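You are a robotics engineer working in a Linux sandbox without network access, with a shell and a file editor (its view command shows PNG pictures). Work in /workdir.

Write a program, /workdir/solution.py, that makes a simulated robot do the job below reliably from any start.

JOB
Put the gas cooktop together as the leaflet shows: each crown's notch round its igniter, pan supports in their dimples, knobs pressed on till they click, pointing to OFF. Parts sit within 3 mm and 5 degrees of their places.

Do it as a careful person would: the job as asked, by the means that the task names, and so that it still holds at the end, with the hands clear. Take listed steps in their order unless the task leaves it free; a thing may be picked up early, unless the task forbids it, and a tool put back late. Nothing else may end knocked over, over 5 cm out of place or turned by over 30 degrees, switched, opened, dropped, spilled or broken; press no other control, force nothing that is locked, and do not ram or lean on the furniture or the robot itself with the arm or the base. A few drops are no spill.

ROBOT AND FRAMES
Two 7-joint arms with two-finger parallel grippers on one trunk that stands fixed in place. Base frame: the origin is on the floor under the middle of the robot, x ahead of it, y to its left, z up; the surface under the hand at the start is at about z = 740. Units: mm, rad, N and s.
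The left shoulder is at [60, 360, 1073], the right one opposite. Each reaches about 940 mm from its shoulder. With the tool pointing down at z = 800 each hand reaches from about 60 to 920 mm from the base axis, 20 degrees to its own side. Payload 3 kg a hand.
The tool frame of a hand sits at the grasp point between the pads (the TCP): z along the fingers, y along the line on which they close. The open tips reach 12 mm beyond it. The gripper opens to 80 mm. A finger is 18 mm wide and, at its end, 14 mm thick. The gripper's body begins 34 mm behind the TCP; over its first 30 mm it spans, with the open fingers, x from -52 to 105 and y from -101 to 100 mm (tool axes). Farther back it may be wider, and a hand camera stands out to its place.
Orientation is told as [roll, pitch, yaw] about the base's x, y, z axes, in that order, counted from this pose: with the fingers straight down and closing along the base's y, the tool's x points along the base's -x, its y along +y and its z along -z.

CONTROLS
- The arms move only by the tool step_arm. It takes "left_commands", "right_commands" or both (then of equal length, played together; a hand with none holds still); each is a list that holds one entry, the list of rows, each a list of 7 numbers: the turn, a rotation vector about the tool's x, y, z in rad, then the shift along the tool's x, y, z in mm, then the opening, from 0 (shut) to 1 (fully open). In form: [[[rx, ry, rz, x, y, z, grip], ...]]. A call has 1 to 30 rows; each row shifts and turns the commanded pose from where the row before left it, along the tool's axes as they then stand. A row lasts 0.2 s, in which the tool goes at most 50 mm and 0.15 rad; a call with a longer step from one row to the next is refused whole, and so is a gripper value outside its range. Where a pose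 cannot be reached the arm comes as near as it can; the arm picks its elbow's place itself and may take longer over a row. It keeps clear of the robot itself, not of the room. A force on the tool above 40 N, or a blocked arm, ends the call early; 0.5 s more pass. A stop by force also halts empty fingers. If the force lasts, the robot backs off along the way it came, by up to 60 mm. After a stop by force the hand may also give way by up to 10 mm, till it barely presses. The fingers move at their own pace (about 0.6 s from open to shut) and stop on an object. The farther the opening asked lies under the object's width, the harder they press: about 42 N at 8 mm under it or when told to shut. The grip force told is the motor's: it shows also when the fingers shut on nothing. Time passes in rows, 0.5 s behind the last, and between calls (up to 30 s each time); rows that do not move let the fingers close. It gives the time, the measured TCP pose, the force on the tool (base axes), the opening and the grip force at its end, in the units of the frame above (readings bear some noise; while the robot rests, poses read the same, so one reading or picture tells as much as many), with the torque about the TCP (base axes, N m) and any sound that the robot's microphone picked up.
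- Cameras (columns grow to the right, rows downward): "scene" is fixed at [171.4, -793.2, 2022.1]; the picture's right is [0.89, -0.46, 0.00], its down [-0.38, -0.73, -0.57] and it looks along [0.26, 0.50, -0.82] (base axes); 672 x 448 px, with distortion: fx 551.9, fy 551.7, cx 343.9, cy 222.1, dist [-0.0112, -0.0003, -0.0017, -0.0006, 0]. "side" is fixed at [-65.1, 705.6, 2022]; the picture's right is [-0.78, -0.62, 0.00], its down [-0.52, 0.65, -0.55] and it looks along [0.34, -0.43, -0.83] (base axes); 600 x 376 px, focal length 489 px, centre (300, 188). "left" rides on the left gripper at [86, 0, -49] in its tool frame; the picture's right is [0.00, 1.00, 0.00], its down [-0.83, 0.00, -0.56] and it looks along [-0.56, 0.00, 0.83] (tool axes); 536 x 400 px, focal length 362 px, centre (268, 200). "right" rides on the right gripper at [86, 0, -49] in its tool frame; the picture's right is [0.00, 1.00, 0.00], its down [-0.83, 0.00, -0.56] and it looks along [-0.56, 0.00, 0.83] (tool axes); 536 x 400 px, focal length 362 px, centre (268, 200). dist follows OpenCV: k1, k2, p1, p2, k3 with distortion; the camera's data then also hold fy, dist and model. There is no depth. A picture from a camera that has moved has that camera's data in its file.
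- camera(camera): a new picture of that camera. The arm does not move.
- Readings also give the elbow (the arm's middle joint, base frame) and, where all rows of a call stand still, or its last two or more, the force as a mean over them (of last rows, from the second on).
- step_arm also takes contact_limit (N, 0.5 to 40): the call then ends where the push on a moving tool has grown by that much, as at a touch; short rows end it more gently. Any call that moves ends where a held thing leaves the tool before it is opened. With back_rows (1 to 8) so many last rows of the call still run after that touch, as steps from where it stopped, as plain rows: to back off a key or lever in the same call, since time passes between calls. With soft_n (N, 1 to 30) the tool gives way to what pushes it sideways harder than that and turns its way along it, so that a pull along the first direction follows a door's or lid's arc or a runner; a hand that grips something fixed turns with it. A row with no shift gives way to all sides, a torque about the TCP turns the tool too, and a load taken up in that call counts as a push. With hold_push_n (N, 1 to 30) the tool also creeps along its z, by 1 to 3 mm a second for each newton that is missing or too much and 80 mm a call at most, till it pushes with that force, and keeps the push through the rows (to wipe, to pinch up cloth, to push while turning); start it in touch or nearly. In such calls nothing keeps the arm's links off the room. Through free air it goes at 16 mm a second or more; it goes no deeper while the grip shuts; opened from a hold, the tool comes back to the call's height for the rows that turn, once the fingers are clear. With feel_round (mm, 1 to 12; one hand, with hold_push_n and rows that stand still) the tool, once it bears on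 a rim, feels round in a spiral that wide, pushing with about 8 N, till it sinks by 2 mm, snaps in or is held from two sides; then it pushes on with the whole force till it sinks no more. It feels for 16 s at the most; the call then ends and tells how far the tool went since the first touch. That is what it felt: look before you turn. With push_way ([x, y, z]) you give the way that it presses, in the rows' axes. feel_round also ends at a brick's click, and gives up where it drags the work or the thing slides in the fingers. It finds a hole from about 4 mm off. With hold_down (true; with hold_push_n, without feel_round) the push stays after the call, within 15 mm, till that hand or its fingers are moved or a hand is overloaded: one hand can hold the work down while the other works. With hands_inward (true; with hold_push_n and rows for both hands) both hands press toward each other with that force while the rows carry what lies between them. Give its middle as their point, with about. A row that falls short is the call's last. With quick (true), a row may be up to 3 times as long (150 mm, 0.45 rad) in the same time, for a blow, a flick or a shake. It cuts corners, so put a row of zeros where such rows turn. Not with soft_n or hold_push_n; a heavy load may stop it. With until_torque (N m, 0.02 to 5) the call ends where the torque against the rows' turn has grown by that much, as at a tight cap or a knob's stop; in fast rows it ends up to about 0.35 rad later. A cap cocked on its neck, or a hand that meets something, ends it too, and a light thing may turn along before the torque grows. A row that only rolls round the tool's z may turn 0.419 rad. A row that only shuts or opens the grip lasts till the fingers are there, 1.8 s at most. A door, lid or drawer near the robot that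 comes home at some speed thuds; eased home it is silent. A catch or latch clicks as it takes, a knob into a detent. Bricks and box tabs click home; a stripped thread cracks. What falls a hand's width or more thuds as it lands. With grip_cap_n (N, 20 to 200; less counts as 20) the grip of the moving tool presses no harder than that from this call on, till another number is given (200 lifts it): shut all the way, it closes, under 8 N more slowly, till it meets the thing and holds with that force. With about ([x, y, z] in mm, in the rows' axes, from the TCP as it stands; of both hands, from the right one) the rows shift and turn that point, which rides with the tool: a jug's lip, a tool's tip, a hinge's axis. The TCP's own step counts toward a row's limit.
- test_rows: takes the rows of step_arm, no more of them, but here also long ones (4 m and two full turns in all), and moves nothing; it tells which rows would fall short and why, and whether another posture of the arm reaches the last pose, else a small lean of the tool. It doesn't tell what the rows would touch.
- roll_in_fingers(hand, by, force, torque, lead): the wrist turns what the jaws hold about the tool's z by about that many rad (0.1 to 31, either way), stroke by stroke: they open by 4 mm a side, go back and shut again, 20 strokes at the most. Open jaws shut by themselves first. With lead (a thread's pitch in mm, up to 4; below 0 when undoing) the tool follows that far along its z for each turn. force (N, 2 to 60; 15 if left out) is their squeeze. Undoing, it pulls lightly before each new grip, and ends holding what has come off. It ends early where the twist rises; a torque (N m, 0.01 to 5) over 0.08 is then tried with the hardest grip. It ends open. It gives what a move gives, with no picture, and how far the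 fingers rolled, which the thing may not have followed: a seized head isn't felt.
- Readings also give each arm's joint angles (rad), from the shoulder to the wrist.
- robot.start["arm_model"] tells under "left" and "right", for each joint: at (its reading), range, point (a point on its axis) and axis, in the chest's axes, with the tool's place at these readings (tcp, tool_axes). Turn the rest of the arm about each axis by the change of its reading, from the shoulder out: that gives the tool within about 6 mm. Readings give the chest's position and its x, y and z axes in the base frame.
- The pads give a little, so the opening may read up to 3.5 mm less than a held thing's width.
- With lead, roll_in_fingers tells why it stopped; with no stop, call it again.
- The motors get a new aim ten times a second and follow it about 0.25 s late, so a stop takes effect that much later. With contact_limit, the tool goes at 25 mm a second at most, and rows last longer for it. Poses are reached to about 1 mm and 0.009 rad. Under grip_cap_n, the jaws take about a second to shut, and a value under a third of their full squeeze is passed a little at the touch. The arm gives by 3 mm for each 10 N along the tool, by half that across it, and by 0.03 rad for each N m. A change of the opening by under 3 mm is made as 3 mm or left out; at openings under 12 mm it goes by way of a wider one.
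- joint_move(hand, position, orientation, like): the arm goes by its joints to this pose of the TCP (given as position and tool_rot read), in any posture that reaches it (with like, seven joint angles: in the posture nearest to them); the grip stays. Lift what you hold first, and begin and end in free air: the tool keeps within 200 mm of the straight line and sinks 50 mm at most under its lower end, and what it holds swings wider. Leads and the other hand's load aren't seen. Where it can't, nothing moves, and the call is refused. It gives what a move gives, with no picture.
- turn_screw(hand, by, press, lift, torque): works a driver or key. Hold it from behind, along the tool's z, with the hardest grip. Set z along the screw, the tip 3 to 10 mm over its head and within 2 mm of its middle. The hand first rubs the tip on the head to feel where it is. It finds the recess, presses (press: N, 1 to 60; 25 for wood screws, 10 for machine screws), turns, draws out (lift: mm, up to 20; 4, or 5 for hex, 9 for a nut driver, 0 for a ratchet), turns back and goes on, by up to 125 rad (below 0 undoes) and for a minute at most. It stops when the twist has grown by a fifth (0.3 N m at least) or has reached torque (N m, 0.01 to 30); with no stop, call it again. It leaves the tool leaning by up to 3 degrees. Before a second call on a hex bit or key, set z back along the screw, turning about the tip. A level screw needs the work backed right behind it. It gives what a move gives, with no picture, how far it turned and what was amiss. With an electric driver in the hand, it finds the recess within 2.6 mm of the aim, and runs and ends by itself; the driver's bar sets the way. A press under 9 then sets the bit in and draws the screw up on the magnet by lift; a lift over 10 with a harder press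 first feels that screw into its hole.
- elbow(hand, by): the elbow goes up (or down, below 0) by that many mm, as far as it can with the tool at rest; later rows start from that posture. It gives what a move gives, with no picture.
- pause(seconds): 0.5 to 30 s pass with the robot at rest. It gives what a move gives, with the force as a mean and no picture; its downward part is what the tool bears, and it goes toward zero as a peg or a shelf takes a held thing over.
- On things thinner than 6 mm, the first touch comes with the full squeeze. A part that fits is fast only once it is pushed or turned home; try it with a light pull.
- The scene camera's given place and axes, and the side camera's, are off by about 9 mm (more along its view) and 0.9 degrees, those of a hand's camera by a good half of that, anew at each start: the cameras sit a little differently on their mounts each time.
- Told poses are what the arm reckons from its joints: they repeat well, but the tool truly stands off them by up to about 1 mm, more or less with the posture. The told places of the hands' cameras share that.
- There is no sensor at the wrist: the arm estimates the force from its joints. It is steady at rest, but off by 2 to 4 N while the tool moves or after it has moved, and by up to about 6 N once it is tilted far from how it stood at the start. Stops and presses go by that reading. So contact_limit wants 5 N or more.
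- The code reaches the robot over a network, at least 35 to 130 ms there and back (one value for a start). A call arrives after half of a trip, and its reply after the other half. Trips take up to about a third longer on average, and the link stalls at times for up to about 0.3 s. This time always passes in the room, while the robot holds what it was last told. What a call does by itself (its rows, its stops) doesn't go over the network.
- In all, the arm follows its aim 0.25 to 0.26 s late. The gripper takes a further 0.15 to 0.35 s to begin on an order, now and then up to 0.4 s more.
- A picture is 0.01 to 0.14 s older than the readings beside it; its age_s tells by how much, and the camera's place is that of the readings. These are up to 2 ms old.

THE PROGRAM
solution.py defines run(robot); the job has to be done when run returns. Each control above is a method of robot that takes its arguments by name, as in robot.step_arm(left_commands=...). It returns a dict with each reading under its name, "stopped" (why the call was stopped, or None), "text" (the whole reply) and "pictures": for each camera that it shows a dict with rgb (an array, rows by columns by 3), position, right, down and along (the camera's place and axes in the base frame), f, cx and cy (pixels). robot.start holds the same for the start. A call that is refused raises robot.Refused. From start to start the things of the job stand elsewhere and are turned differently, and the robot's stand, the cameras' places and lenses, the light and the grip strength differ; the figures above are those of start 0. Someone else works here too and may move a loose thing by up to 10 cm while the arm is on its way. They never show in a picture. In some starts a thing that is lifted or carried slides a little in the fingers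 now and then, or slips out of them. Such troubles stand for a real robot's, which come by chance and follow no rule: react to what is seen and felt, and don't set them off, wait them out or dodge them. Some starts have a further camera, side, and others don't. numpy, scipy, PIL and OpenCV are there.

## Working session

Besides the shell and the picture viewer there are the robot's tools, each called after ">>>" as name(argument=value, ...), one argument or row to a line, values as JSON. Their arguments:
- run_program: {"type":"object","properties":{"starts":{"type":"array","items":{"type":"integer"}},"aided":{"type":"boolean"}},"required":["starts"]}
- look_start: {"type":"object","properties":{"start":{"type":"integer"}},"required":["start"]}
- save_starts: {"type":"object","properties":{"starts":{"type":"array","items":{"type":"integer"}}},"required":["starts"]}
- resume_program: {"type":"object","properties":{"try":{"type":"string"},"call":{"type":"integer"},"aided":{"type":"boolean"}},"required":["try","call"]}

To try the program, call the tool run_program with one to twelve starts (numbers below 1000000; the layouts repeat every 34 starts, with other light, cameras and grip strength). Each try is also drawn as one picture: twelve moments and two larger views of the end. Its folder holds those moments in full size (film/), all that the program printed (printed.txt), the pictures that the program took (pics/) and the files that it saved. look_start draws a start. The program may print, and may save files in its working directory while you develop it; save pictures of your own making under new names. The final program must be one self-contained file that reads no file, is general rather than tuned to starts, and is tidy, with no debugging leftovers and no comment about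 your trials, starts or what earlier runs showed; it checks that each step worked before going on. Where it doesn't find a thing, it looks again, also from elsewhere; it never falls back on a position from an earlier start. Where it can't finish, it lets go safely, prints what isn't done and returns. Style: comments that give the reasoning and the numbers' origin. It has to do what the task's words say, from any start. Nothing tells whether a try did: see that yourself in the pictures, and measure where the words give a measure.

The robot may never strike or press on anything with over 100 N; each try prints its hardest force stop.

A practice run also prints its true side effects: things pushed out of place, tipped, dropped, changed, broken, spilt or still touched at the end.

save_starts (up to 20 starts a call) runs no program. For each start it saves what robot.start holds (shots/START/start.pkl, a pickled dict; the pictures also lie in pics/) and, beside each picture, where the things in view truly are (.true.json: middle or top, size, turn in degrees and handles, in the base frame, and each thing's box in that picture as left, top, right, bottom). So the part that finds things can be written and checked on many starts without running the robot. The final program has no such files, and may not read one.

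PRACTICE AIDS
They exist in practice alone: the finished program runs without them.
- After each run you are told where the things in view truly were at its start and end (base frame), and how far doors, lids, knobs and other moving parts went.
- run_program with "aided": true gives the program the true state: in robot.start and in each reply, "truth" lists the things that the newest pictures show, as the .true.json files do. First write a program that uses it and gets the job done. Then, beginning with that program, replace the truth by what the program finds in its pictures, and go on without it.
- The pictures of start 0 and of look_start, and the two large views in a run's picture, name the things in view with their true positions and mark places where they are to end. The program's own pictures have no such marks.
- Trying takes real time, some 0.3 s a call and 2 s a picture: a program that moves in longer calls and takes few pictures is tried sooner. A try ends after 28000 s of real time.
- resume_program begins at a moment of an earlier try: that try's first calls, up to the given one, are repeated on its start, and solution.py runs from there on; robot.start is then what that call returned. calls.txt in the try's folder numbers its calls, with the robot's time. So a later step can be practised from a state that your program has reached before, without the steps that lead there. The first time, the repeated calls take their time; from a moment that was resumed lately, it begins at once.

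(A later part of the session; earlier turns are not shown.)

```bash
cd /workdir && cat src/30_find.py src/40_arm.py
```

```text
# ---------------------------------------------------------------------------- finding things

def find_cooktop(view):
    """The plate, by its two black discs."""
    grid = Grid.around(view.camera.p, 560, 3.0)
    laid, shown = grid.lay_out(view, view.tones[..., 0], PLATE_Z)
    spots = {}
    for size, radius in DISC_RADIUS.items():
        contrast = (mean_under(grid.ring(radius + 4, radius + 16), laid, shown)
                    - mean_under(grid.ring(radius - 14, radius - 3), laid, shown))
        spots[size] = [grid.point(cell, PLATE_Z) for cell in grid.peaks(contrast, 0.35, 40, 6)]
    fits = []
    for small, large in product(spots["small"], spots["large"]):
        x, y, _ = large - small
        if abs(np.hypot(x, y) - BURNERS["large"][1]) < 15 and y > abs(x):
            # An uncalibrated camera sees the level several mm off, hence the freedom in z.
            fit = fit_shape([view], DISCS, Pose.level(*small, np.arctan2(-x, y)), (20, 20, 10, 0, 0, 0.1), 9)
            fits.append(fit_shape([view], COOKTOP, fit.pose, (3, 3, 5, 0.01, 0.01, 0.02), 4))
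    return max((fit for fit in fits if fit.match > 0.5), key=lambda fit: fit.match * fit.count, default=None)


def find_leaflet(views, cooktop):
    """The board behind the cooktop, by trying where its rim has paper inside and wood outside."""
    slope = unit(LEAFLET_TOP)
    rim = [(k * LEAFLET_TOP + (0, y, 0), way * slope) for y in np.linspace(-195, 195, 12) for k, way in ((0, 1), (1, -1))]
    rim += [(k * LEAFLET_TOP + (0, 210 * side, 0), (0, -side, 0))
            for k in np.linspace(0.06, 0.94, 12) for side in (1, -1)]
    places, inward = (np.array(column, float) for column in zip(*rim))
    grid = Grid((170, 400), (-250, 400), 9.0)
    feet = cooktop(np.dstack([grid.x, grid.y, np.full_like(grid.x, TABLE_Z - PLATE_Z)]))
    screens = [cooktop(box(*SLAB))]
    masks = [view.open_except(screens) for view in views]
    table = cooktop(skin(*TABLE, (TABLE_Z - PLATE_Z,) * 2, 20))
    woods = [np.nanpercentile(view.tones_at(table, mask)[:, 2], 30) for view, mask in zip(views, masks)]
    guesses = []
    for yaw in cooktop.yaw + np.radians(np.arange(-36, 37, 3)):
        turned, score = turn(yaw * UP).T, 0
        for view, mask, wood in zip(views, masks, woods):
            inside, outside = (view.tones_at(feet[:, :, None] + (places + depth * inward) @ turned, mask)[..., 2]
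                               for depth in (9, -9))
            # Paper is about 0.27 bluer than the wood.
            score = score + np.nansum(np.clip(inside - outside, -0.25, 0.25)
                                      + 2 * np.clip(inside - wood - 0.12, -0.12, 0), axis=2)
        cell = np.unravel_index(score.argmax(), score.shape)
        guesses.append((score[cell], Pose.level(*feet[cell], yaw)))
    score, pose = max(guesses, key=lambda guess: guess[0])
    fit = fit_shape(views, LEAFLET, pose, (10, 10, 0, 0, 0, 0.05), 8, screens=screens)
    return fit if score > 3 and fit.match > 0.3 else None


@dataclass(eq=False)
class Part:
    """A part as it was last seen."""
    kind: Kind
    pose: Pose
    match: float = 1.0

    @property
    def middle(self):
        return self.pose(self.kind.middle)

    @property
    def foot(self):
        """The point under its middle that is level with its lowest corner."""
        return np.r_[self.middle[:2], self.pose(self.kind.corners)[:, 2].min()]

    @property
    def upright(self):
        return self.pose.tilt < np.radians(4)


def has_colour(view, kind, pose, mask):
    """Whether the part stands out from what is round it as its kind does.

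    Against the table a cap or knob is darker by about 1, a seal redder by 0.6, and a crown is
    neither; glare lightens the black parts' tops in places.
    """
    top = lathe([(share * kind.top_radius, kind.height) for share in (0.7, 0.85)], sides=24)
    inside = view.tones_at(pose(top), mask)
    outside = view.tones_at(pose(lathe([(kind.radius + 7, kind.height / 2)])), mask)
    if np.isnan(inside).all() or np.isnan(outside).all():
        return False
    dark, red, _ = np.nanpercentile(inside, 30, axis=0) - np.nanmedian(outside, axis=0)
    if kind.family == "seal":
        return red > 0.25
    return red < 0.15 and (dark > -0.55 if kind.family == "crown" else dark < -0.3)


def circle_spots(view, kind, grid, z, mask, least):
    """Where the circle of a part's top shows at height z.

    A perfect circle scores 1.57, a straight edge or a corner under 0.8.
    """
    laid, shown = grid.lay_out(view, view.tones, z, mask)
    along_x, along_y = np.gradient(laid, axis=(0, 1))
    # Twice the edges' angle, as a complex number; the wood's grain stays under 0.025 a cell.
    doubled = ((along_x + 1j * along_y) ** 2).sum(axis=2)
    doubled /= (along_x ** 2 + along_y ** 2).sum(axis=2) + 0.025 ** 2
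    x, y = grid.offsets(kind.top_radius + grid.cell)
    ring = grid.ring(kind.top_radius - grid.cell, kind.top_radius + grid.cell) * np.exp(2j * np.arctan2(y, x))
    score = mean_under(ring.real, doubled.real, shown) + mean_under(ring.imag, doubled.imag, shown)
    return [grid.point(cell, z) for cell in grid.peaks(score, least, kind.radius, 8)]


def colour_spots(view, kind, grid, z, mask):
    """Where a patch of a part's size and colour shows: red, dark, or bluer than the wood."""
    tone = view.tones @ {"seal": (0, 1, 0), "crown": (0, 0, 2)}.get(kind.family, (-0.7, 0, 0))
    laid, shown = grid.lay_out(view, np.float32(tone), z, mask)
    contrast = (mean_under(grid.ring(0, 0.8 * kind.radius), laid, shown)
                - mean_under(grid.ring(kind.radius + 3, kind.radius + 12), laid, shown))
    return [grid.point(cell, z) for cell in grid.peaks(contrast, 0.2, kind.radius, 8)]


def square_spots(view, grid, level, mask, least):
    """The poses in which the thin dark square of a pan support's frame shows."""
    laid, shown = grid.lay_out(view, view.tones[..., 0], level + 18, mask)
    thin = np.minimum(cv2.morphologyEx(laid, cv2.MORPH_BLACKHAT, np.uint8(grid.ring(0, 12))), 0.6)
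    x, y = grid.offsets(SUPPORT.radius)
    yaws = np.radians(np.arange(0, 90, 3))
    scores = []
    for yaw in yaws:
        out = np.maximum(np.abs(x * np.cos(yaw) + y * np.sin(yaw)), np.abs(y * np.cos(yaw) - x * np.sin(yaw)))
        scores.append(mean_under(np.abs(out - FOOT_SPAN) < 3, thin, shown))
    scores = np.nan_to_num(scores)
    return [Pose.level(*grid.point(cell, level), yaws[scores[:, cell[0], cell[1]].argmax()])
            for cell in grid.peaks(scores.max(axis=0), least, 80, 4)]


def grid_for(view, kind, middle, reach, finest=0.8):
    return Grid.around(middle, reach + kind.radius, 2.5 if kind is SUPPORT else max(view.scale_at(middle), finest))


def rated(kind, fit, views, masks):
    """A sighting, which counts for less if only some of the part shows."""
    share = max(view.shows(view.project(fit.pose(kind.corners)), mask).mean() for view, mask in zip(views, masks))
    return Part(kind, fit.pose, fit.match * share ** 0.5)


def find_upright(view, kind, middle, reach, screens):
    """Parts of a kind that stand on the level of this point, within reach of it."""
    mask, grid, level = view.open_except(screens), grid_for(view, kind, middle, reach), middle[2]
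    if kind is SUPPORT:
        poses = square_spots(view, grid, level, mask, 0.25)
    else:
        poses = [Pose.level(*spot[:2], level) for spot in circle_spots(view, kind, grid, level + kind.height, mask, 0.85)]
        poses = [pose for pose in poses if has_colour(view, kind, pose, mask)]
    found = []
    for pose in poses:
        # From afar the level may seem a mm or two off, which mustn't stay in the pose.
        fit = fit_shape([view], kind.shape, pose, (5, 5, 1, 0, 0, 0.05 * (kind is SUPPORT)), 4.5, screens=screens)
        sight = fit.pose(kind.middle) - view.camera.p
        fit.pose = fit.pose.shifted(sight * (level - fit.pose.p[2]) / sight[2])
        found.append(rated(kind, fit, [view], [mask]))
    return [part for part in found if part.match > 0.5]


def attitudes(kind):
    """How a part may have come to rest: level either way up, propped on something, or on its side."""
    tilts = ((0, 1), (10, 6), (20, 8)) if kind is SUPPORT else ((0, 1), (180, 1), (25, 6), (155, 6), (60, 8), (120, 8), (90, 12))
    return [turn(np.radians(tilt) * heading(2 * np.pi * k / count)) for tilt, count in tilts for k in range(count)]


def find_fallen(views, kind, middle, reach, screens, free):
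    """Parts of a kind that lie any way up on about the level of this point, where free(point) holds.

    Only on the table and on the plate is a level part's height known.
    """
    masks = [view.open_except(screens) for view in views]
    level, spots, found = middle[2], [], []
    for view, mask in zip(views, masks):
        # In cells this coarse a circle still shows if it lies 13 mm higher or lower.
        grid, z = grid_for(view, kind, middle, reach, max(0.04 * kind.radius, 0.8)), level + 0.85 * kind.height
        if kind is SUPPORT:
            seen = [pose.shifted(kind.middle) for pose in square_spots(view, grid, level, mask, 0.15)]
        else:
            seen = [Pose.level(*spot) for spot in colour_spots(view, kind, grid, z, mask)
                    + circle_spots(view, kind, grid, z, mask, 0.85)]
        for spot in seen:
            if free(spot.p) and all(np.linalg.norm(spot.p - other.p) > 7 for other, _ in spots):
                spots.append((spot, view.camera.p))
    for spot, camera in spots:
        guesses = []
        for axes in attitudes(kind):
            height = kind.resting(axes, level * UP)(kind.middle)[2]
            centre = spot.p + (camera - spot.p) * (height - spot.p[2]) / (camera[2] - spot.p[2])
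            pose = kind.resting(axes @ spot.R, np.r_[centre[:2], level])
            loose = abs(axes[2, 2]) < 0.999 or level not in (TABLE_Z, PLATE_Z)
            spread = (6, 6, 4 * loose, 0.15 * loose, 0.15 * loose, 0.15 * loose or 0.05 * (kind is SUPPORT))
            fit = fit_shape(views, kind.shape, pose, spread, 7, Pose(centre, np.eye(3)), screens)
            # A free pose fits better by chance, so it has to be clearly better to be believed;
            # all the more so a crown's or cap's on its edge.
            fit.match -= 0.1 * loose + 0.1 * (kind.family in ("crown", "cap") and abs(axes[2, 2]) < 0.8)
            guesses.append(rated(kind, fit, views, masks))
        found.append(max(guesses, key=lambda part: part.match))
    # Glare can make a black top as light as the wood, so a very good match needs no colour.
    return [part for part in found if part.match > 0.8 or part.match > 0.4 and (
        kind is SUPPORT or any(has_colour(view, kind, part.pose, mask) for view, mask in zip(views, masks)))]


def find_mark(view, kind, pose, screens=()):
    """The pose turned so that the notch or pointer lies where it shows, and how clearly it does.

    Clarity is the best turn's contrast over that of the best one elsewhere.
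    """
    mask = view.open_except(screens)
    step = max(0.7, view.scale_at(pose.p))
    yaws = np.radians(np.arange(0, 360, 2))
    contrasts = []
    for start, end in zip(kind.mark, kind.mark[1:]):
        side = np.linspace(start, end, 9)[1:-1]
        across = np.cross(end - start, UP) * step / np.linalg.norm(end - start)
        one, other = (view.tones_at(pose(points @ turn(yaws[:, None] * UP).transpose(0, 2, 1)), mask)
                      for points in (side + across, side - across))
        contrasts.append(np.nan_to_num(np.linalg.norm(one - other, axis=2)).mean(axis=1))
    # All three sides have to show.
    score = np.prod(np.add(contrasts, 0.02), axis=0) ** (1 / 3)
    yaw = yaws[score.argmax()]
    return pose * Pose.level(0, 0, 0, yaw), score.max() / score[np.abs(wrap(yaws - yaw)) > 0.7].max()


# ---------------------------------------------------------------------------- the arms

FULL_OPENING = 80.0
TOOL_DOWN = np.diag([-1.0, 1.0, -1.0])


class Setback(Exception):
    """A step didn't work; it may be tried again after a fresh look."""


class NoWay(Setback):
    """An arm can't get to where it is wanted; nothing has moved."""


def stance(point, yaw, lean=0.0, roll=0.0):
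    """A pose of the tool as x, y, z, yaw, lean and roll.

    The camera looks toward the yaw, which is not wrapped since the wrist has end stops.
    A positive lean points the fingers the same way and brings the camera underneath.
    Without roll the jaws close on the level.
    """
    return np.array([*point, yaw, lean, roll], float)


def tool_pose(at):
    return Pose(at[:3], Rotation.from_euler("xyz", (at[5], -at[4], at[3])).as_matrix() @ TOOL_DOWN)


def stance_of(tool, near_yaw):
    roll, pitch, yaw = Rotation.from_matrix(tool.R @ TOOL_DOWN).as_euler("xyz")
    return stance(tool.p, near_yaw + wrap(yaw - near_yaw), -pitch, roll)


def apart(one, other):
    """How far two stances are apart, with turns counted as arcs of 100 mm radius."""
    return np.linalg.norm((one - other) * (1, 1, 1, 100, 100, 100))


def raised(at, by):
    return at + stance(by * UP, 0)


def backed_off(at, by):
    return at - stance(by * tool_pose(at).R[:, 2], 0)


def between(path, pace, turning=0.14):
    """Stances along a path, at most pace (mm) and turning (rad) apart, without the first one."""
    for start, end in zip(path, path[1:]):
        leg = end - start
        count = np.ceil(max(np.linalg.norm(leg[:3]) / pace, np.linalg.norm(leg[3:]) / turning, 1))
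        yield from np.linspace(start, end, int(count) + 1)[1:]


class Arm:
    def __init__(self, robot, side):
        self.robot, self.side = robot, side
        self.outward = 1 if side == "left" else -1
        self.shoulder = np.add(robot.start["chest position"], robot.start["arm_model"][side]["point"][1])
        self.mount = np.zeros(6)
        self.heard = ""
        self.refused = []               # stances that it has turned out not to reach
        self.read(robot.start)
        self.grip = self.opening        # the opening asked for
        self.load = None                # the part in the fingers
        self.hold = None                # its pose in the tool frame

    def read(self, reply):
        self.tool = Pose(np.array(reply[self.side + "_position"], float),
                         Rotation.from_euler("xyz", reply[self.side + "_tool_rot"]).as_matrix() @ TOOL_DOWN)
        # With the tool downward, the joints that turn about the vertical add up to its yaw;
        # the left arm's are mirrored.
        joints = reply[self.side + "_joint angles"]
        downward = self.tool.R[2, 2] < -0.5
        self.at = stance_of(self.tool, self.outward * (joints[6] - joints[0] - joints[2]) if downward else 0.0)
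        self.opening = reply[self.side + "_gripper_width"]
        self.elbow = np.array(reply[self.side + "_elbow"], float)
        self.heard += str(reply.get("heard", ""))

    def commands(self, stances):
        rows, last = [], self.tool
        for at in stances:
            step = last.inverse() * tool_pose(at)
            rows.append([*Rotation.from_matrix(step.R).as_rotvec(), *step.p,
                         np.clip(self.grip / FULL_OPENING, 0, 1)])
            last = tool_pose(at)
        return {self.side + "_commands": [np.array(rows).tolist()]}

    def play(self, stances, **options):
        """One call through these stances; tells why it was stopped, if it was."""
        reply = self.robot.step_arm(**self.commands(stances), **options)
        self.read(reply)
        if "out of reach" in reply["text"] and not reply["stopped"] and apart(self.at, stances[-1]) > 4:
            self.refused.append(stances[-1])
            return "out of reach"
        return reply["stopped"]

    def stay(self, rows, **options):
        """One call whose rows stand still."""
        still = [0.0] * 6 + [min(self.grip / FULL_OPENING, 1.0)]
        reply = self.robot.step_arm(**{self.side + "_commands": [[still] * rows]}, **options)
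        self.read(reply)
        return reply["stopped"]

    def move(self, *path, pace=45.0, **options):
        """Go through these stances in straight lines; still rows keep the corners sharp."""
        stances = []
        for leg in zip((self.at, *path), path):
            if len(path) == 1 or apart(*leg) > 0.01:
                stances += [*between(leg, pace), leg[1]]
        for chunk in np.array_split(stances + [path[-1]], len(stances) // 30 + 1):
            # Rows are steps, so each call has to begin where the one before was to end.
            if np.linalg.norm(self.at[:3] - chunk[0][:3]) > pace + 4:
                return "it fell short"
            stopped = self.play(chunk, **options)
            if stopped:
                return stopped
        return "it fell short" if np.linalg.norm(self.at[:3] - path[-1][:3]) > 6 else None

    def go(self, *path, **options):
        stopped = self.move(*path, **options)
        if stopped:
            raise Setback(f"the {self.side} arm was stopped: {stopped}")

    def can_follow(self, path):
        """Whether the robot itself finds the path within reach and clear of its own body."""
        stances = list(between([self.at, *path], 400.0, 1.2))
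        return "fall short" not in self.robot.test_rows(**self.commands(stances))["text"]

    def raise_elbow(self):
        """From move to move the elbow drifts aside, toward the wall and the joints' ends."""
        aside = np.cross(heading(self.bearing(self.wrist(self.at).p)), self.elbow - self.shoulder)[2]
        if abs(aside) > 90 and self.tool.R[2, 2] < -0.5:
            self.read(self.robot.elbow(hand=self.side, by=abs(aside) / 2))

    def set_jaws(self, opening):
        self.grip = opening
        self.stay(2)

    def look(self):
        picture = self.robot.camera(camera=self.side)["pictures"][self.side]
        return View(picture, self.tool.p, self.opening, self.mount)

    def wrist(self, at):
        """The wrist's frame, with z back along the forearm and y along the hinge, inward.

        It lies 210 mm behind the TCP and 88 mm aside.  The elbow is taken to stand upright,
        327 mm from the shoulder and 393 mm from the wrist; the forearm aims 0.21 rad over it.
        """
        along = tool_pose(at).R[:, 2]
        behind = at[:3] - 210 * along
        forearm = self.shoulder - behind
        for _ in range(2):
            hinge = unit(np.cross(along, forearm))
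            wrist = behind + 88 * np.cross(hinge, along)
            back = self.shoulder - wrist
            reach = np.linalg.norm(back)
            rise = np.arccos(np.clip((reach ** 2 + 393 ** 2 - 327 ** 2) / (2 * 393 * reach), -1, 1)) + 0.21
            forearm = turn(rise * unit(np.cross(back, UP))) @ back / reach
        hinge = -self.outward * unit(np.cross(along, forearm))
        return Pose(wrist, np.column_stack([np.cross(hinge, forearm), hinge, forearm]))

    def bearing(self, point):
        return np.arctan2(point[1] - self.shoulder[1], point[0] - self.shoulder[0])

    def strain(self, at):
        """0 for an easy stance, 1 at the edge of what the arm should be asked for.

        The wrist can be 173 to 719 mm from the shoulder, and the last joint turns 164 degrees
        either way from a middle that lies 45 degrees inward.
        """
        reach = np.linalg.norm(self.wrist(at).p - self.shoulder)
        twist = abs(np.degrees(at[3] - self.middle_yaw(at)))
        return max((reach - 640) / 75, (260 - reach) / 75, (twist - 110) / 45, 0)

    def has_refused(self, at):
        return any(apart(raised(at, other[2] - at[2]), other) < 40 for other in self.refused)

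    def middle_yaw(self, point):
        return self.bearing(point) - np.radians(45) * self.outward

    def unwound(self, at):
        """The same pose, with the yaw counted from the middle of the wrist's range."""
        middle = self.middle_yaw(at)
        return stance(at[:3], middle + wrap(at[3] - middle), *at[4:])

    def drawn_in(self, at):
        """The stance moved toward the shoulder, if that is needed to reach it with ease."""
        inward = stance(-10 * heading(self.bearing(at)), 0)
        return min((at + k * inward for k in range(30)), key=lambda near: max(self.strain(near), 0.6))

    def outlook(self, aim, height, back, yaw):
        """The stance whose camera looks at the aim from this high, and from about this far back."""
        def from_back(back):
            slant = stance((0, 0, 0), yaw, np.arctan2(back, height) - CAMERA_TILT)
            return slant + stance(aim + height * UP - back * heading(yaw) - tool_pose(slant)(CAMERA_IN_TOOL.p), 0)

        stances = [from_back(back + more) for more in sorted(range(-100, 300, 10), key=abs)]
        return min(stances, key=lambda at: max(self.strain(at), 0.7))
```

```bash
cd /workdir && cat src/50_room.py src/55_scene.py
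```

```text
# ---------------------------------------------------------------------------- keeping clear

MARGINS = (2.5, 5.0, 10.0, 17.5)


def skin(xs, ys, zs, spacing):
    """Points all over the faces of a box."""
    points = box(*[np.linspace(*span, int(abs(span[1] - span[0]) / spacing) + 2) for span in (xs, ys, zs)])
    return points[(np.isclose(points, points.min(axis=0)) | np.isclose(points, points.max(axis=0))).any(axis=1)]


# The hand in the tool frame: its body, which widens toward the flange, the plug on one side of
# it, the camera and its bracket on the other, and the last link with the handle that lies along the body.
HAND = np.vstack([skin((-22, 22), (-103, 103), (-34, -55), 7), skin((-32, 32), (-103, 103), (-55, -110), 14),
                  skin((-53, -22), (-17, 17), (-44, -82), 7), skin((72, 112), (-16, 16), (-46, -85), 7),
                  skin((22, 72), (-16, 16), (-58, -85), 9), skin((-38, 38), (-92, 92), (-108, -155), 19),
                  lathe([(48, z) for z in range(-105, -300, -20)], sides=16)])
# The forearm in the wrist's frame: the motor on the hinge, the strut on its inward side, and the
# barrel.  Each is 8 mm oversize, since the elbow doesn't always stand upright.
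FOREARM = np.vstack([lathe([(62, y) for y in np.linspace(-66, 138, 15)], sides=24)[:, (0, 2, 1)],
                     skin((-50, 50), (60, 130), (20, 170), 16),
                     lathe([(68, z) for z in range(170, 310, 20)], sides=24)])


@lru_cache
def hand_points(opening):
    inner = opening / 2
    finger = np.vstack([skin((-9, 9), (inner, inner + 15), (12.5, -5), 5),
                        skin((-11, 11), (inner + 8, inner + 21), (-5, -14), 6),
                        skin((-12, 12), (inner + 10, inner + 27), (-14, -34), 6)])
    return np.vstack([finger, finger * (1, -1, 1), HAND])


@lru_cache
def part_points(kind):
    if kind is SUPPORT:
        return np.vstack([skin(*zip(piece.points.min(axis=0), piece.points.max(axis=0)), 7)
                          for piece in kind.shape])
    return lathe(product(np.linspace(2, kind.radius, 6), (0, kind.height)), sides=24)


def arm_points(arm, at, opening, load=None):
    """Points of the hand, of what it holds (in the tool frame), and of the wrist and forearm."""
    hand = hand_points(round(opening)) if load is None else np.vstack([hand_points(round(opening)), load])
    return np.vstack([tool_pose(at)(hand), arm.wrist(at)(FOREARM)])


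class Relief:
    """The heights of what stands on the table, grown by each of the margins.

    A hand that is clear of these heights is also clear all the way straight up.
    """
    CELL = 2.5
    CORNER = np.array([-100.0, -1100.0])

    def __init__(self, bodies):
        heights = np.zeros((640, 960), np.float32)
        for body in sorted(bodies, key=lambda points: points[:, 2].max()):
            hull = cv2.convexHull(np.round((body[:, :2] - self.CORNER) / self.CELL)[:, ::-1].astype(np.int32))
            cv2.fillConvexPoly(heights, hull, float(body[:, 2].max()))
        self.grown = {}
        for margin in MARGINS:
            size = 2 * round(margin / self.CELL) + 1
            disc = cv2.getStructuringElement(cv2.MORPH_ELLIPSE, (size, size))
            self.grown[margin] = cv2.dilate(heights, disc) + 0.7 * margin

    def shortfall(self, points, margin):
        """How far the points have to be raised to keep the margin; below zero if they do."""
        cells = np.round((points[:, :2] - self.CORNER) / self.CELL).astype(int)
        heights = self.grown[margin]
        return (heights[tuple(np.clip(cells, 0, np.subtract(heights.shape, 1)).T)] - points[:, 2]).max()

    def clearance(self, points):
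        return max((margin for margin in MARGINS if self.shortfall(points, margin) <= 0), default=0.0)


def headroom(at):
    """How far a hand may sink; as it leans, the camera or the plug comes down toward the table."""
    return tool_pose(at)(HAND)[:, 2].min() - TABLE_Z - 6


def stance_cost(arm, at, opening, relief):
    """How awkward a stance is, counting the way straight down to it; infinite if it won't do."""
    strain = arm.strain(at)
    if strain > 1 or arm.strain(raised(at, 80)) > 1 or headroom(at) < 0 or arm.has_refused(at):
        return np.inf
    clearance = relief.clearance(arm_points(arm, at, opening))
    if not clearance:
        return np.inf
    across = max(0, -arm.outward * at[1]) / 300
    return (20 / clearance + 3 * strain ** 4 + 5 * abs(at[4]) + 30 * abs(at[5]) + across
            + 0.1 * abs(at[3] - arm.bearing(at)))


def routes(arm, goal, relief, lowest):
    """Ways to the goal, the best first: straight up, across on one level, straight down.

    The way across may draw back toward the robot at either end, to pass round the leaflet,
    and the hand turns between those two points.
    """
    load = None if arm.load is None else arm.hold(part_points(arm.load.kind))
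    opening = max(arm.grip, arm.opening)
    higher = []
    shifts = [(0, 0), (-70, 0), (-150, 0), (-250, 0), (0, 90 * arm.outward), (100, 0)]
    for first, last in sorted(product(shifts, repeat=2), key=lambda pair: np.abs(pair).sum()):
        flat = [arm.at, arm.at + stance((*first, 0), 0), goal + stance((*last, 0), 0), goal]
        flat = [np.r_[at[:2], lowest, at[3:]] for at in flat]
        rise = 0.0
        for at in (flat[0], *between(flat, 15.0, 0.12)):
            # Near its ends the way may be as tight as the ends are.
            away = min(apart(at, flat[0]), apart(at, flat[-1]))
            rise = max(rise, relief.shortfall(arm_points(arm, at, opening, load), MARGINS[int(min(away / 15, 3))]))
        heights = np.repeat(np.maximum(lowest + rise, (arm.at[2], goal[2])), 2)
        path = [np.r_[at[:2], height, at[3:]] for at, height in zip(flat, heights)] + [goal]
        if max(arm.strain(at) for at in between(path, 40.0, 0.3)) <= max(1.03, arm.strain(arm.at)):
            if lowest + rise <= max(lowest + 25, min(arm.at[2], goal[2])):
                yield path
            else:
                higher.append((4 * rise + np.abs((first, last)).sum(), path))
    yield from (path for _, path in sorted(higher, key=lambda entry: entry[0]))


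# ---------------------------------------------------------------------------- what is where

@dataclass(eq=False)
class Seat:
    """A place on the cooktop, and the part that has been seen to sit in it."""
    name: str
    kind: Kind
    place: tuple
    below: "Seat" = None        # has to be filled first
    part: Part = None

    def pose(self, cooktop):
        yaw = np.pi if self.kind.family == "crown" else 0.0
        return cooktop * Pose.level(*self.place, self.kind.seat_height, yaw)


def seats_in_order():
    """The steps of the leaflet."""
    crowns = [Seat(f"{size} crown", CROWNS[size], at) for size, at in BURNERS.items()]
    caps = [Seat(f"{size} cap", CAPS[size], seat.place, seat) for size, seat in zip(BURNERS, crowns)]
    supports = [Seat(f"pan support over the {size} burner", SUPPORT, seat.place, seat)
                for size, seat in zip(BURNERS, caps)]
    seals = [Seat(f"{which} seal", SEAL, at) for which, at in zip(("far", "near"), SPINDLES)]
    knobs = [Seat(f"{which} knob", KNOB, seat.place, seat) for which, seat in zip(("far", "near"), seals)]
    return crowns + caps + supports + seals + knobs


def bodies_of(parts):
    return [part.pose(piece.points) for part in parts for piece in part.kind.shape if not piece.face]


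def clash(one, other):
    """Whether two sightings can't both be true.

    A small part may lie inside a support's frame, and a fallen one may lean on another.
    """
    distance = np.linalg.norm(one.middle[:2] - other.middle[:2])
    if one.kind is not other.kind and (SUPPORT in (one.kind, other.kind) or not (one.upright and other.upright)):
        return False
    return distance < (60 if one.kind is SUPPORT else 0.8 * (one.kind.radius + other.kind.radius))


@dataclass
class Scene:
    cooktop: Pose
    leaflet: Pose = None
    seats: list = field(default_factory=seats_in_order)
    loose: list = field(default_factory=list)

    def known(self, kind):
        return [part for part in self.loose if part.kind is kind]

    def empty_seats(self, kind):
        return [seat for seat in self.seats if seat.kind is kind and not seat.part]

    def lacks(self, kind):
        return len(self.known(kind)) < len(self.empty_seats(kind))

    @property
    def seated(self):
        return [seat.part for seat in self.seats if seat.part]

    def fittings(self):
        """What stands up from the plate: cups, igniters, dimples and spindles."""
        bodies = [lathe([(3, 0), (3, SPINDLE_HEIGHT)], at) for at in SPINDLES]
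        for size, (x, y) in BURNERS.items():
            radius = CROWNS[size].radius
            bodies += [lathe([(radius / 2 + 5, z) for z in (0, CUP_HEIGHT)], (x, y)),
                       lathe([(3, 0), (3, 23)], (x - radius + 4, y))]
            bodies += [points + (x, y, 0) for points in quarters(lathe([(10.5, 0), (9, 4)], (FOOT_SPAN, FOOT_SPAN)))]
        return [self.cooktop(points) for points in bodies]

    def leaflet_bodies(self):
        if self.leaflet is None:
            # Till it is found, all of the table behind the cooktop counts as taken by it.
            return [self.cooktop(box((180, TABLE[0][1]), (-250, 400), (-50, LEAFLET_TOP[2] - 50)))]
        steps = [box((k * LEAFLET_TOP[0] - 3, LEAFLET_TOP[0] + 3), (-212, 212), (0, (k + 0.025) * LEAFLET_TOP[2] + 3))
                 for k in np.arange(0, 1, 0.025)]
        return [self.leaflet(body) for body in (*steps, box(*LEAFLET_BASE), box(*LEAFLET_PROP))]

    def bodies(self, leaflet=True):
        room = [box((-900, 900), (-1200, 1200), (TABLE_Z - PLATE_Z,)), box(*SLAB[:2], (0,)), box(*CARTON),
                box((WALLS[0], 900), (-1200, 1200), (900,)), box((-900, 900), (WALLS[1], 1200), (900,))]
        return ([self.cooktop(body) for body in room] + self.fittings() + bodies_of(self.loose + self.seated)
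                + (self.leaflet_bodies() if leaflet else []))

    def relief_round(self, kind, point):
        """All but a part at this point and what it stands on, which the fingers have to come near."""
        floor = self.floor(point)
        return Relief([body for body in self.bodies() if body[:, 2].max() > floor + 1 and (
            np.ptp(body[:, :2], axis=0).max() > 80
            or np.linalg.norm((body.mean(axis=0) - point)[:2]) > min(kind.radius, 40))])

    def on_table(self, point, inset=0.0):
        local = self.cooktop.inverse()(point)
        return all(low + inset < value < high - inset for value, (low, high) in zip(local, TABLE))

    def on_slab(self, point, beyond=0.0):
        local = self.cooktop.inverse()(point)
        return all(low - beyond < value < high + beyond for value, (low, high) in zip(local, SLAB[:2]))

    def floor(self, point):
        return PLATE_Z if self.on_slab(point) else TABLE_Z

    def lifted_clear(self, arm, at):
        """The stance, raised if need be so that the empty hand is well clear of everything."""
        return raised(at, max(Relief(self.bodies()).shortfall(arm_points(arm, at, FULL_OPENING), MARGINS[-1]), 0))

    def screens(self):
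        """What hides the table from the cameras."""
        return [self.cooktop(box(*SLAB))] + ([self.leaflet(LEAFLET[0].points)] if self.leaflet else [])

    def sightings(self, view, kind, point, reach):
        """Parts of a kind that the view shows upright on the table, round this point."""
        found = find_upright(view, kind, np.r_[point[:2], TABLE_Z], reach, self.screens())
        return self.with_marks(view, [part for part in found if self.on_table(part.middle) and not self.on_slab(part.middle)])

    def strays(self, views, kind, point, reach, lift=0.0):
        """Parts of a kind that lie any way up round this point, that high over the table or the plate."""
        def free(spot):
            return self.on_table(spot) and not any(
                np.linalg.norm((spot - part.middle)[:2]) < min(0.6 * part.kind.radius, 20)
                for part in self.loose + self.seated
                if part.kind is kind or not lift and (part.kind is SUPPORT) == (kind is SUPPORT))

        found = find_fallen(views, kind, np.r_[point[:2], TABLE_Z + lift], reach, self.screens(),
                            lambda spot: free(spot) and not self.on_slab(spot))
        found += find_fallen(views, kind, np.r_[point[:2], PLATE_Z + lift], reach, self.screens()[1:],
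                             lambda spot: free(spot) and self.on_slab(spot))
        return self.with_marks(views[-1], [part for part in found if free(part.middle)])

    @staticmethod
    def with_marks(view, parts):
        for part in parts:
            if part.kind.mark is not None and part.upright:
                part.pose, _ = find_mark(view, part.kind, part.pose)
        return parts

    def take_in(self, found):
        """Add the best sightings to the loose parts, up to the number that the seats call for."""
        for part in sorted(found, key=lambda part: -part.match):
            if self.lacks(part.kind) and not any(clash(part, other) for other in self.loose):
                self.loose.append(part)


# ---------------------------------------------------------------------------- choosing grips

# Leans end where the camera or the plug would touch the table.
LEANS = np.radians([0, 8, -8, 16, -16, 23, -24, -32, -40, -45])
BAR_GRIP = 39.0     # from a support's middle: as near to it as the pads fit on a bar
DETOUR = 12.0       # the cost of setting a part down and taking it anew


@dataclass
class Grip:
    cost: float
    arm: Arm
    at: np.ndarray
    direct: bool                # the part can go to its seat in this grip


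def gaping(kind):
    """The opening with which the fingers go round a part."""
    return min(kind.grip_width + 16, FULL_OPENING)


def grip_stances(arm, part, lean, roll, step):
    kind, axis = part.kind, part.pose.R[:, 2]
    if kind is SUPPORT:
        spots = [(part.pose(kind.middle + BAR_GRIP * heading(turned)), part.pose.yaw + turned + about)
                 for turned in np.arange(4) * np.pi / 2 for about in (0, np.pi)]
    else:
        # The jaws have to close across the part's axis.
        first = part.pose.yaw if part.upright else np.arctan2(axis[1], axis[0])
        spots = [(part.middle, yaw) for yaw in first + np.radians(np.arange(0, 360, step))
                 if abs(axis @ heading(yaw + np.pi / 2)) < 0.18]
    # A slanting hand keeps the middle of its pads over the spot, and its lowest corner at the
    # height that it has upright.  That corner may come down further beside a tall part.
    depth = kind.rim_height + 12.5 - kind.grip_height if axis[2] > 0.8 else 9.0
    tips = box((-9, 9), (-gaping(kind) / 2 - 15, gaping(kind) / 2 + 15), (12.5,))
    slanted, floor = tool_pose(stance((0, 0, 0), 0, lean, roll)), part.foot[2]
    for spot, yaw in spots:
        tip_height = np.clip(spot[2] - depth, floor + 1.5, floor + 2.5 if roll else np.inf)
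        point = np.r_[(spot - turn(yaw * UP) @ slanted((0, 0, 3.5)))[:2], tip_height - slanted(tips)[:, 2].min()]
        yield arm.unwound(stance(point, yaw, lean, roll))


def squared(kind, hold):
    """A hold after the pads have drawn a round part into their middle and squared it to themselves."""
    if kind is SUPPORT:
        return hold
    axis = hold.R[:, 2]
    axes = turn(np.cross(axis, axis * (1, 0, 1))) @ hold.R
    return Pose(hold(kind.middle) * (1, 0, 1) - axes @ kind.middle, axes)


def righting_lean(hold):
    """The lean of the hand at which a part that is held like this stands upright."""
    return np.arctan2(-hold.R[0, 2], -hold.R[2, 2])


def flop(hold):
    """By how much the part is still tilted when the hand leans as far as it can to right it."""
    return righting_lean(hold) - np.clip(righting_lean(hold), LEANS.min(), LEANS.max())


def upside_down(hold):
    return abs(righting_lean(hold)) > np.radians(145)


def stance_holding(arm, hold, pose):
    """The stance that brings a part, held like this, to this pose."""
    return arm.unwound(stance_of(pose * hold.inverse(), 0.0))


def like_poses(kind, pose):
    """The poses in which a part of this kind sits just as well."""
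    count = {"crown": 1, "knob": 1, "support": 4}.get(kind.family, 18)
    return [pose * Pose.level(0, 0, 0, k * 2 * np.pi / count) for k in range(count)]


def best_setting(arm, kind, hold, poses, relief):
    """The cost, the pose and the stance of the easiest way to set a held part down."""
    stances = [stance_holding(arm, hold, pose) for pose in poses]
    stances = [raised(at, max(0.5 - headroom(at), 0)) for at in stances]
    costs = [stance_cost(arm, at, gaping(kind), relief) for at in stances]
    best = int(np.argmin(costs))
    return costs[best], poses[best], stances[best]


def in_sight(at, part, relief):
    """Whether nothing stands between the hand's camera and a round part."""
    sight = np.linspace(tool_pose(at)(CAMERA_IN_TOOL.p), part.middle, 40)
    return part.kind is SUPPORT or relief.clearance(sight) > 0


def grips(arms, part, seat, scene, slanting=True):
    """The ways to take a part, the best first.  A slanting grip serves only to fetch or right it."""
    kind = part.kind
    poses = like_poses(kind, seat.pose(scene.cooktop))
    relief, seat_relief = (scene.relief_round(kind, point) for point in (part.middle, poses[0].p))
    # With roll, the higher pad has to reach down to the part's side still.
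    rolls = np.radians({"knob": (8, 16), "crown": (5, 9), "seal": (5,)}.get(kind.family, ()))
    rounds = [([(0.0, 0.0)], 10), (product(LEANS, [0.0]), 5), (product(LEANS, [*rolls, *-rolls]), 5)]
    found, setting_cost = [], {}
    for slants, step in rounds[:3 if slanting else 1]:
        for (lean, roll), arm in product(slants, arms):
            for at in grip_stances(arm, part, lean, roll, step):
                hold = tool_pose(at).inverse() * part.pose
                # Let go at a tilt of under 50 degrees, a knob or seal drops onto its base.
                askew = np.pi - abs(righting_lean(hold)) if upside_down(hold) else abs(flop(hold))
                cost = 25 * askew + stance_cost(arm, at, gaping(kind), relief) if askew < 0.87 else np.inf
                if np.isinf(cost) or not in_sight(raised(at, 130), part, relief):
                    continue
                cost += 0 if in_sight(at, part, relief) else 3
                # An arm that is already there shouldn't change its mind for a trifle.
                cost += min(apart(raised(at, arm.at[2] - at[2]), arm.at) / 25, 2)
                setting = np.inf
                if part.upright and not lean and not roll:
                    if arm not in setting_cost or len(poses) < 5:
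                        setting_cost[arm] = best_setting(arm, kind, hold, poses, seat_relief)[0]
                    setting = setting_cost[arm]
                if kind.mark is not None and part.upright:
                    # On the far side the notch or pointer is out of the picture.
                    cost += 2 * (hold.R[0, 0] < 0)
                    if kind.family == "crown" and abs(hold.R[1, 0]) > 0.85:
                        # A pad near the notch grips less surely, and would meet the igniter.
                        cost, setting = cost + 4, np.inf
                found.append(Grip(cost + min(setting, DETOUR), arm, at, setting < DETOUR))
        if any(grip.cost < DETOUR + 11 for grip in found):
            break
    return sorted(found, key=lambda grip: grip.cost)


def staging_stance(arm, arms, seat, scene, shun=None):
    """Where to set the held part down on the table; best so that the next grip can seat it.

    shun: a point round which a hand will need room.
    """
    kind = arm.load.kind
    hold = arm.hold.moved((0, 0, 0, 0, -flop(arm.hold), 0), Pose(arm.hold(kind.middle), np.eye(3)))
    relief = Relief([body for body in scene.bodies() if body[:, 2].max() > TABLE_Z + 1])
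    footprint = lathe([(radius, 0) for radius in np.linspace(0, kind.radius + 10, 12)])
    grid = Grid(*TABLE, 35.0)
    spots = scene.cooktop(np.dstack([grid.x, grid.y, np.full_like(grid.x, TABLE_Z - PLATE_Z)])).reshape(-1, 3)
    spots = [spot for spot in spots if scene.on_table(spot, kind.radius + 30)
             and relief.clearance(footprint + spot) == MARGINS[-1]
             and (shun is None or np.linalg.norm(spot - shun) > kind.radius + 140)]
    target = seat.pose(scene.cooktop).p
    spots.sort(key=lambda spot: np.linalg.norm(spot - target) + 0.5 * np.linalg.norm(spot - arm.at[:3]))
    found = []
    for spot in spots:
        poses = [Pose.level(*spot, yaw) for yaw in np.radians(np.arange(0, 360, 30))]
        cost, pose, at = best_setting(arm, kind, hold, poses, relief)
        if np.isfinite(cost):
            onward = grips(arms, Part(kind, pose), seat, scene, slanting=False)
            found.append((cost + (onward[0].cost if onward and onward[0].direct else 100), at))
            if len(found) == 60 or sum(cost < 100 for cost, _ in found) == 10:
                break
    return min(found, key=lambda entry: entry[0], default=(None, None))[1]


def leaflet_grip(arms, scene, shift):
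    """The arm and the stance that can pinch an end of the leaflet's board and slide it that far."""
    if not scene.leaflet:
        return None
    base = scene.leaflet(skin(*LEAFLET_BASE[:2], (2, 2), 10))
    in_the_way = Relief(bodies_of(scene.loose) + [scene.cooktop(box(*CARTON))])
    if any(not in_the_way.clearance(base + share * shift) for share in np.linspace(0.2, 1, 9)):
        return None
    relief = Relief(scene.bodies(leaflet=False))
    # Two thirds up the board, the push goes through the middle of the base.
    for arm, share in product(arms, (0.65, 0.57, 0.5)):
        # With the hand on its side the elbow swings out, by up to 400 mm.
        if arm.side == "left" and scene.cooktop.p[1] + WALLS[1] < arm.shoulder[1] + 400:
            continue
        at = stance(scene.leaflet(share * LEAFLET_TOP + (0, 196 * arm.outward, 0)), scene.leaflet.yaw,
                    np.arctan2(LEAFLET_TOP[2], LEAFLET_TOP[0]), -arm.outward * np.pi / 2)
        ways = [way for end in (at, at + stance(shift, 0)) for way in (end, backed_off(end, 60))]
        if all(arm.strain(way) < 0.9 and relief.clearance(arm_points(arm, way, FULL_OPENING)) >= 10 for way in ways):
            return arm, at
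    return None
```

```bash
cd /workdir && sed -n 1,300p src/60_job.py
```

```text
# ---------------------------------------------------------------------------- the job

TRAVEL_Z = 870.0        # of an empty hand, whose tips then clear a seated pan support
SURVEY_HEIGHT = 530.0   # of the camera over the table, of which it then takes in 780 by 580 mm
# How far over its seat a part is lined up: 5 mm or more above the cup, spindle or dimple.
HOVER = {"crown": 20.0, "cap": 14.0, "support": 15.0, "seal": 31.0, "knob": 30.0}
MEETING = np.array([430.0, 0.0, 1040.0])    # where the hands meet: high, and short of the leaflet


class Job:
    def __init__(self, robot):
        self.arms = [Arm(robot, "right"), Arm(robot, "left")]
        self.scene = None
        self.leaflet_home = None
        self.searches = 0
        self.fallen = set()     # the kinds of which a part may lie any way up
        self.refusal = robot.Refused

    # ------------------------------------------------------------------------ getting about

    def parking(self, arm):
        """High at the arm's own side; the left one has to stay short of the wall."""
        if arm.side == "right":
            return stance((340, -600, 1060), 0)
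        return stance((340, 420 if self.scene is None else np.clip(self.scene.cooktop.p[1] + 560, 420, 680), 1060), 0)

    def travel(self, arm, goal):
        for other in self.arms:
            if other is not arm and apart(other.at, self.parking(other)) > 20:
                self.find_way(other, self.parking(other))
        self.find_way(arm, goal)

    def find_way(self, arm, goal):
        arm.raise_elbow()
        if self.scene is None:
            return arm.go(goal)     # both ends are higher than anything on the table
        if arm.load:
            # Carried just over the plate, a part that slips out doesn't fall far.
            lowest = PLATE_Z + 12 + arm.load.kind.grip_height
        else:
            lowest = TRAVEL_Z if apart(arm.at, goal) > 40 else min(arm.at[2], goal[2])
        for path in islice(routes(arm, goal, Relief(self.scene.bodies()), lowest), 10):
            if arm.can_follow(path):
                return arm.go(*path, pace=30.0 if arm.load else 45.0)
        arm.refused.append(goal)
        raise NoWay(f"the {arm.side} arm finds no free way")

    # ------------------------------------------------------------------------ looking round

    def look_from(self, arm, x, y, tilt):
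        """A wide view from over this spot, looking ahead by the tilt (degrees)."""
        back = SURVEY_HEIGHT * np.tan(np.radians(tilt))
        aim = np.array([x + back, np.clip(y, arm.shoulder[1] - 260, arm.shoulder[1] + 260), TABLE_Z])
        self.travel(arm, arm.outlook(aim, SURVEY_HEIGHT, back, 0.0))
        return arm.look()

    def overview(self, arm, shift=(0, 0)):
        """Four views of the arm's half of the table."""
        one, other = self.scene.cooktop.p[1] + np.array((-90, -430) if arm.side == "right" else (250, 560))
        for x, y, tilt in ((400, one, 5), (400, other, 5), (590, other, 20), (590, one, 20)):
            yield self.look_from(arm, x + shift[0], y + shift[1], tilt)

    def look_at(self, arm, aim, height, twist):
        """A close view from an upright hand at this height over the aim, with its wrist turned (degrees)."""
        yaw = arm.middle_yaw(aim) - arm.outward * np.radians(twist)
        ahead = (height - CAMERA_IN_TOOL.p[2]) * np.tan(CAMERA_TILT) - CAMERA_IN_TOOL.p[0]
        self.travel(arm, arm.drawn_in(stance(aim + height * UP - ahead * heading(yaw), yaw)))
        return arm.look()

    def calibrate(self, arm, views):
        aim = self.scene.cooktop((0, -50, 0) if arm.side == "right" else (0, 170, 0))
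        views = views + [self.look_at(arm, aim, *how) for how in ((190, -60), (110, -80), (60, 0), (110, 80))]
        arm.mount, fit = calibrate(views, arm.mount, self.scene.cooktop)
        if fit.match < 0.4:
            raise Setback(f"the {arm.side} camera's pictures of the plate don't agree")
        self.scene.cooktop = Pose.level(*fit.pose.p[:2], PLATE_Z, fit.pose.yaw)

    def survey(self):
        for (x, tilt), arm in product(((400, 5), (560, 15), (300, 10)), self.arms):
            fit = find_cooktop(self.look_from(arm, x, 300 if arm.side == "left" else -100, tilt))
            if fit:
                self.scene = Scene(Pose.level(*fit.pose.p[:2], PLATE_Z, fit.pose.yaw))
                break
        else:
            raise Setback("the cooktop wasn't found")
        views = []
        for arm in sorted(self.arms, key=lambda other: other is not arm):
            views += self.overview(arm)
            self.calibrate(arm, views[-4:])
        fit = find_leaflet(views[2:4] + views[6:], self.scene.cooktop)
        self.leaflet_home = self.scene.leaflet = fit.pose if fit else self.look_for_leaflet()
        self.scene.take_in([part for view, kind in product(views, [*ROUND_KINDS, SUPPORT])
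                            for part in self.scene.sightings(view, kind, view.aim(TABLE_Z), 420)])

    def look_for_leaflet(self):
        for x, tilt in ((540, 20), (460, 30)):
            views = [self.look_from(arm, x, self.scene.cooktop.p[1] + 70 + 170 * arm.outward, tilt) for arm in self.arms]
            fit = find_leaflet(views, self.scene.cooktop)
            if fit:
                return fit.pose
        return None

    def views_round(self, point):
        """Views down on a point from several sides, first by the nearer hand."""
        arms = sorted(self.arms, key=lambda arm: np.linalg.norm(point - arm.shoulder) + 0.2 * np.linalg.norm(point - arm.at[:3]))
        # The steep view sees behind the slab; in the slanting one, less light glares on black tops.
        for arm, (back, side) in product(arms, ((130, -50), (50, 50), (90, 0))):
            yaw = arm.bearing(point)
            aim = np.r_[point[:2], TABLE_Z] + side * heading(yaw + np.pi / 2)
            try:
                # From this height the camera takes in 15 cm or more all round.
                self.travel(arm, self.scene.lifted_clear(arm, arm.outlook(aim, 360.0, back, yaw)))
            except NoWay:
                continue
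            arm.set_jaws(FULL_OPENING)
            yield arm.look()

    def look_round(self, kind, point):
        """Look for a part that has fallen or been moved near this point."""
        views = list(islice(self.views_round(point), 2))
        if kind not in self.fallen:
            return self.scene.take_in([part for view in views for part in self.scene.sightings(view, kind, point, 220)])
        # It may have come to rest on a cup or on other parts.  Chance matches stay under 0.55,
        # and nothing is mistaken for a support; a poorer match is tried when searching is in vain.
        least = 0.4 if kind is SUPPORT else max(0.62 - 0.06 * self.searches, 0.45)
        for lift in (0.0, 14.0, 30.0):
            if views and self.scene.lacks(kind):
                self.scene.take_in([part for part in self.scene.strays(views, kind, point, 220, lift) if part.match > least])

    def look_anew(self, part):
        self.scene.loose.remove(part)
        self.look_round(part.kind, part.middle)

    def search(self, kind):
        """Look over the table again, each time from somewhat other places."""
        self.fallen.add(kind)
        shift = 50 * heading(2.4 * self.searches)
        for arm in sorted(self.arms, key=lambda arm: -apart(arm.at, self.parking(arm))):
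            hunches = [part for view in self.overview(arm, shift)
                       for part in self.scene.strays([view], kind, view.aim(TABLE_Z), 420)]
            for part in sorted(hunches, key=lambda part: -part.match)[:3]:
                self.look_round(kind, part.middle)
                if not self.scene.lacks(kind):
                    return
        self.searches += 1

    # ------------------------------------------------------------------------ taking a part

    @staticmethod
    def refit(view, part, reach):
        """Fit a loose part anew, within reach (mm) of where it was."""
        level = abs(part.pose.R[2, 2]) > 0.998
        spread = (0, 0, 0, 0.05 * (part.kind is SUPPORT)) if level else (1, 0.03, 0.03, 0.08)
        fit = fit_shape([view], part.kind.shape, part.pose, (reach, reach, *spread), reach, Pose(part.middle, np.eye(3)))
        return Part(part.kind, fit.pose, fit.match * (fit.count >= 20))

    def watch(self, arm, part):
        """Look at the part below the hand; tells whether it lies still, as it was thought to."""
        kind, view = part.kind, arm.look()
        seen = self.refit(view, part, 6)
        if kind in self.fallen and kind is not SUPPORT:
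            # Only from this near do a seal's two faces differ; the right one fits better by 0.12 or more.
            other = self.refit(view, Part(kind, kind.resting(turn((np.pi, 0, 0)) @ part.pose.R, part.foot)), 6)
            seen = other if other.match > seen.match + 0.05 else seen
        if seen.match < 0.5:
            self.look_anew(part)
            raise Setback(f"the {kind.name} has been moved")
        if kind.mark is not None and seen.upright:
            pose, clarity = find_mark(view, kind, seen.pose)
            pose = pose if clarity > 1.5 else seen.pose
            seen.pose = fit_shape([view], kind.marked_shape, pose, (1, 1, 0, 0, 0, 0.05), 1).pose
        moved = np.linalg.norm(seen.middle - part.middle)
        part.pose = seen.pose
        return moved < 3

    def choose(self, seat):
        """The part for this seat that is easiest to take."""
        parts = self.scene.known(seat.kind)
        if not parts:
            raise Setback(f"no {seat.kind.name} was found")
        # What has fallen onto the cooktop has to go before anything else is set down there.
        parts = [part for part in parts if self.scene.on_slab(part.middle, part.kind.radius / 2)] or parts
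        options = [(grip.cost, part) for part in parts for grip in grips(self.arms, part, seat, self.scene)[:1]]
        if options:
            return min(options, key=lambda option: option[0])[1]
        for part in parts:
            if self.make_room(part, seat):
                return part
        for arm in self.arms:
            arm.refused.clear()
        self.fallen.add(seat.kind)
        self.look_anew(parts[0])
        raise Setback(f"no hand can get at the {seat.kind.name}")

    def make_room(self, part, seat):
        """Set a neighbour aside or slide the leaflet along the slab, if a hand then gets at the part."""
        scene = self.scene
        for other in scene.loose:
            if other is not part and np.linalg.norm(other.middle - part.middle) < other.kind.radius + 130:
                other_seat = scene.empty_seats(other.kind)[0]
                rest = replace(scene, loose=[one for one in scene.loose if one is not other])
                if grips(self.arms, part, seat, rest) and grips(self.arms, other, other_seat, scene):
                    self.set_aside(self.take(other, other_seat).arm, other_seat, shun=part.middle)
                    return True
        for by, way in product((60, 100, 45, 30, 150), (1, -1)):
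            shift = by * way * scene.cooktop.R[:, 1]
            if leaflet_grip(self.arms, scene, shift) and grips(
                    self.arms, part, seat, replace(scene, leaflet=scene.leaflet.shifted(shift))):
                self.slide_leaflet(shift)
                return True
        return False

    def slide_leaflet(self, shift):
        found = leaflet_grip(self.arms, self.scene, shift)
        if not found:
            raise Setback("no hand can slide the leaflet")
        arm, at = found
        self.travel(arm, backed_off(at, 60))
        arm.set_jaws(50)
        start = arm.at
        if not arm.move(at, pace=5.0, contact_limit=8):
            arm.set_jaws(0)
            arm.move(arm.at + stance(shift, 0), pace=5.0, contact_limit=20)
            arm.set_jaws(50)
            self.scene.leaflet = self.scene.leaflet.shifted((arm.at[:3] - at[:3]) * (1, 1, 0))
            start = backed_off(arm.at, 60)
        arm.go(start, pace=10.0)
        self.scene.leaflet = self.look_for_leaflet() or self.scene.leaflet

    def take(self, part, seat):
        """Close a hand on a part for this seat."""
        still = False
        for _ in range(6):
            found = grips(self.arms, part, seat, self.scene)
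            if not found:
                break
            grip, relief = found[0], self.scene.relief_round(part.kind, part.middle)
            arm = grip.arm
            above = next(at for at in (raised(grip.at, by) for by in (70, 100, 130)) if in_sight(at, part, relief))
            if not still or apart(arm.at, above) > 25:
                self.travel(arm, above)
                arm.set_jaws(gaping(part.kind))
                still = self.watch(arm, part)
            elif self.close_on(arm, part, grip.at, in_sight(grip.at, part, relief)):
                return grip
            else:
                still = False
        self.fallen.add(part.kind)
        self.look_anew(part)
        raise Setback(f"the {part.kind.name} couldn't be gripped")

    def close_on(self, arm, part, at, visible):
        """Go down round the part and grip it, unless it has been moved meanwhile."""
        above = raised(at, arm.at[2] - at[2])
        arm.go(above)
        arm.move(at, pace=5.0, contact_limit=8)
        seen = self.refit(arm.look(), part, 3) if visible else part
        # In the hand's shadow less of the outline shows.
        still = seen.match > 0.2 and np.linalg.norm(seen.middle - part.middle) < 3
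        if still and arm.at[2] > at[2] + 2.5:
            arm.refused.append(at)
        elif still:
            at = at + stance((seen.middle - part.middle) * (1, 1, 0), 0)
            part.pose = seen.pose
            if apart(arm.at, at) > 1:
                arm.move(at, pace=5.0, contact_limit=8)
            if self.clasp(arm, part):
                self.scene.loose.remove(part)
                return True
        arm.go(raised(arm.at, above[2] - arm.at[2]))
        return False

    def clasp(self, arm, part):
        """Shut the jaws; if they don't find the part's width, they open again."""
        arm.set_jaws(0)
        if not -3.5 < arm.opening - part.kind.grip_width < 5:
            arm.set_jaws(gaping(part.kind))
            return False
        arm.load, arm.hold = part, squared(part.kind, arm.tool.inverse() * part.pose)
        return True

    def hand_over(self, giver):
        """Turn a part over: the other hand takes it from the opposite side, with its jaws crosswise."""
        taker, = (arm for arm in self.arms if arm is not giver)
        part, kind = giver.load, giver.load.kind
        # Turned this way about their own axes, the hands keep the left elbow away from the wall.
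        facing = {arm: stance(MEETING, 0, *np.radians((-60, -90) if arm.side == "left" else (30, 90))) for arm in self.arms}
        back = {arm: stance((0, 60 * arm.outward, 0), 0) for arm in self.arms}
        upright = {arm: stance(MEETING + (0, 280 * arm.outward, 0), 0) for arm in self.arms}
        self.travel(giver, upright[giver])
        giver.go(facing[giver], pace=30.0)
        part.pose = giver.tool * giver.hold
        at = stance(part.middle + (kind.grip_height - kind.rim_height) * giver.tool.R[:, 2], *facing[taker][3:])
        taker.go(upright[taker], at + back[taker])
        taker.set_jaws(gaping(kind))
        taker.move(at, pace=5.0, contact_limit=8)
        if apart(taker.at, at) < 3 and self.clasp(taker, part):
            giver.set_jaws(gaping(kind))
            giver.load = None
        for arm in sorted(self.arms, key=lambda arm: arm.load is not None):
```

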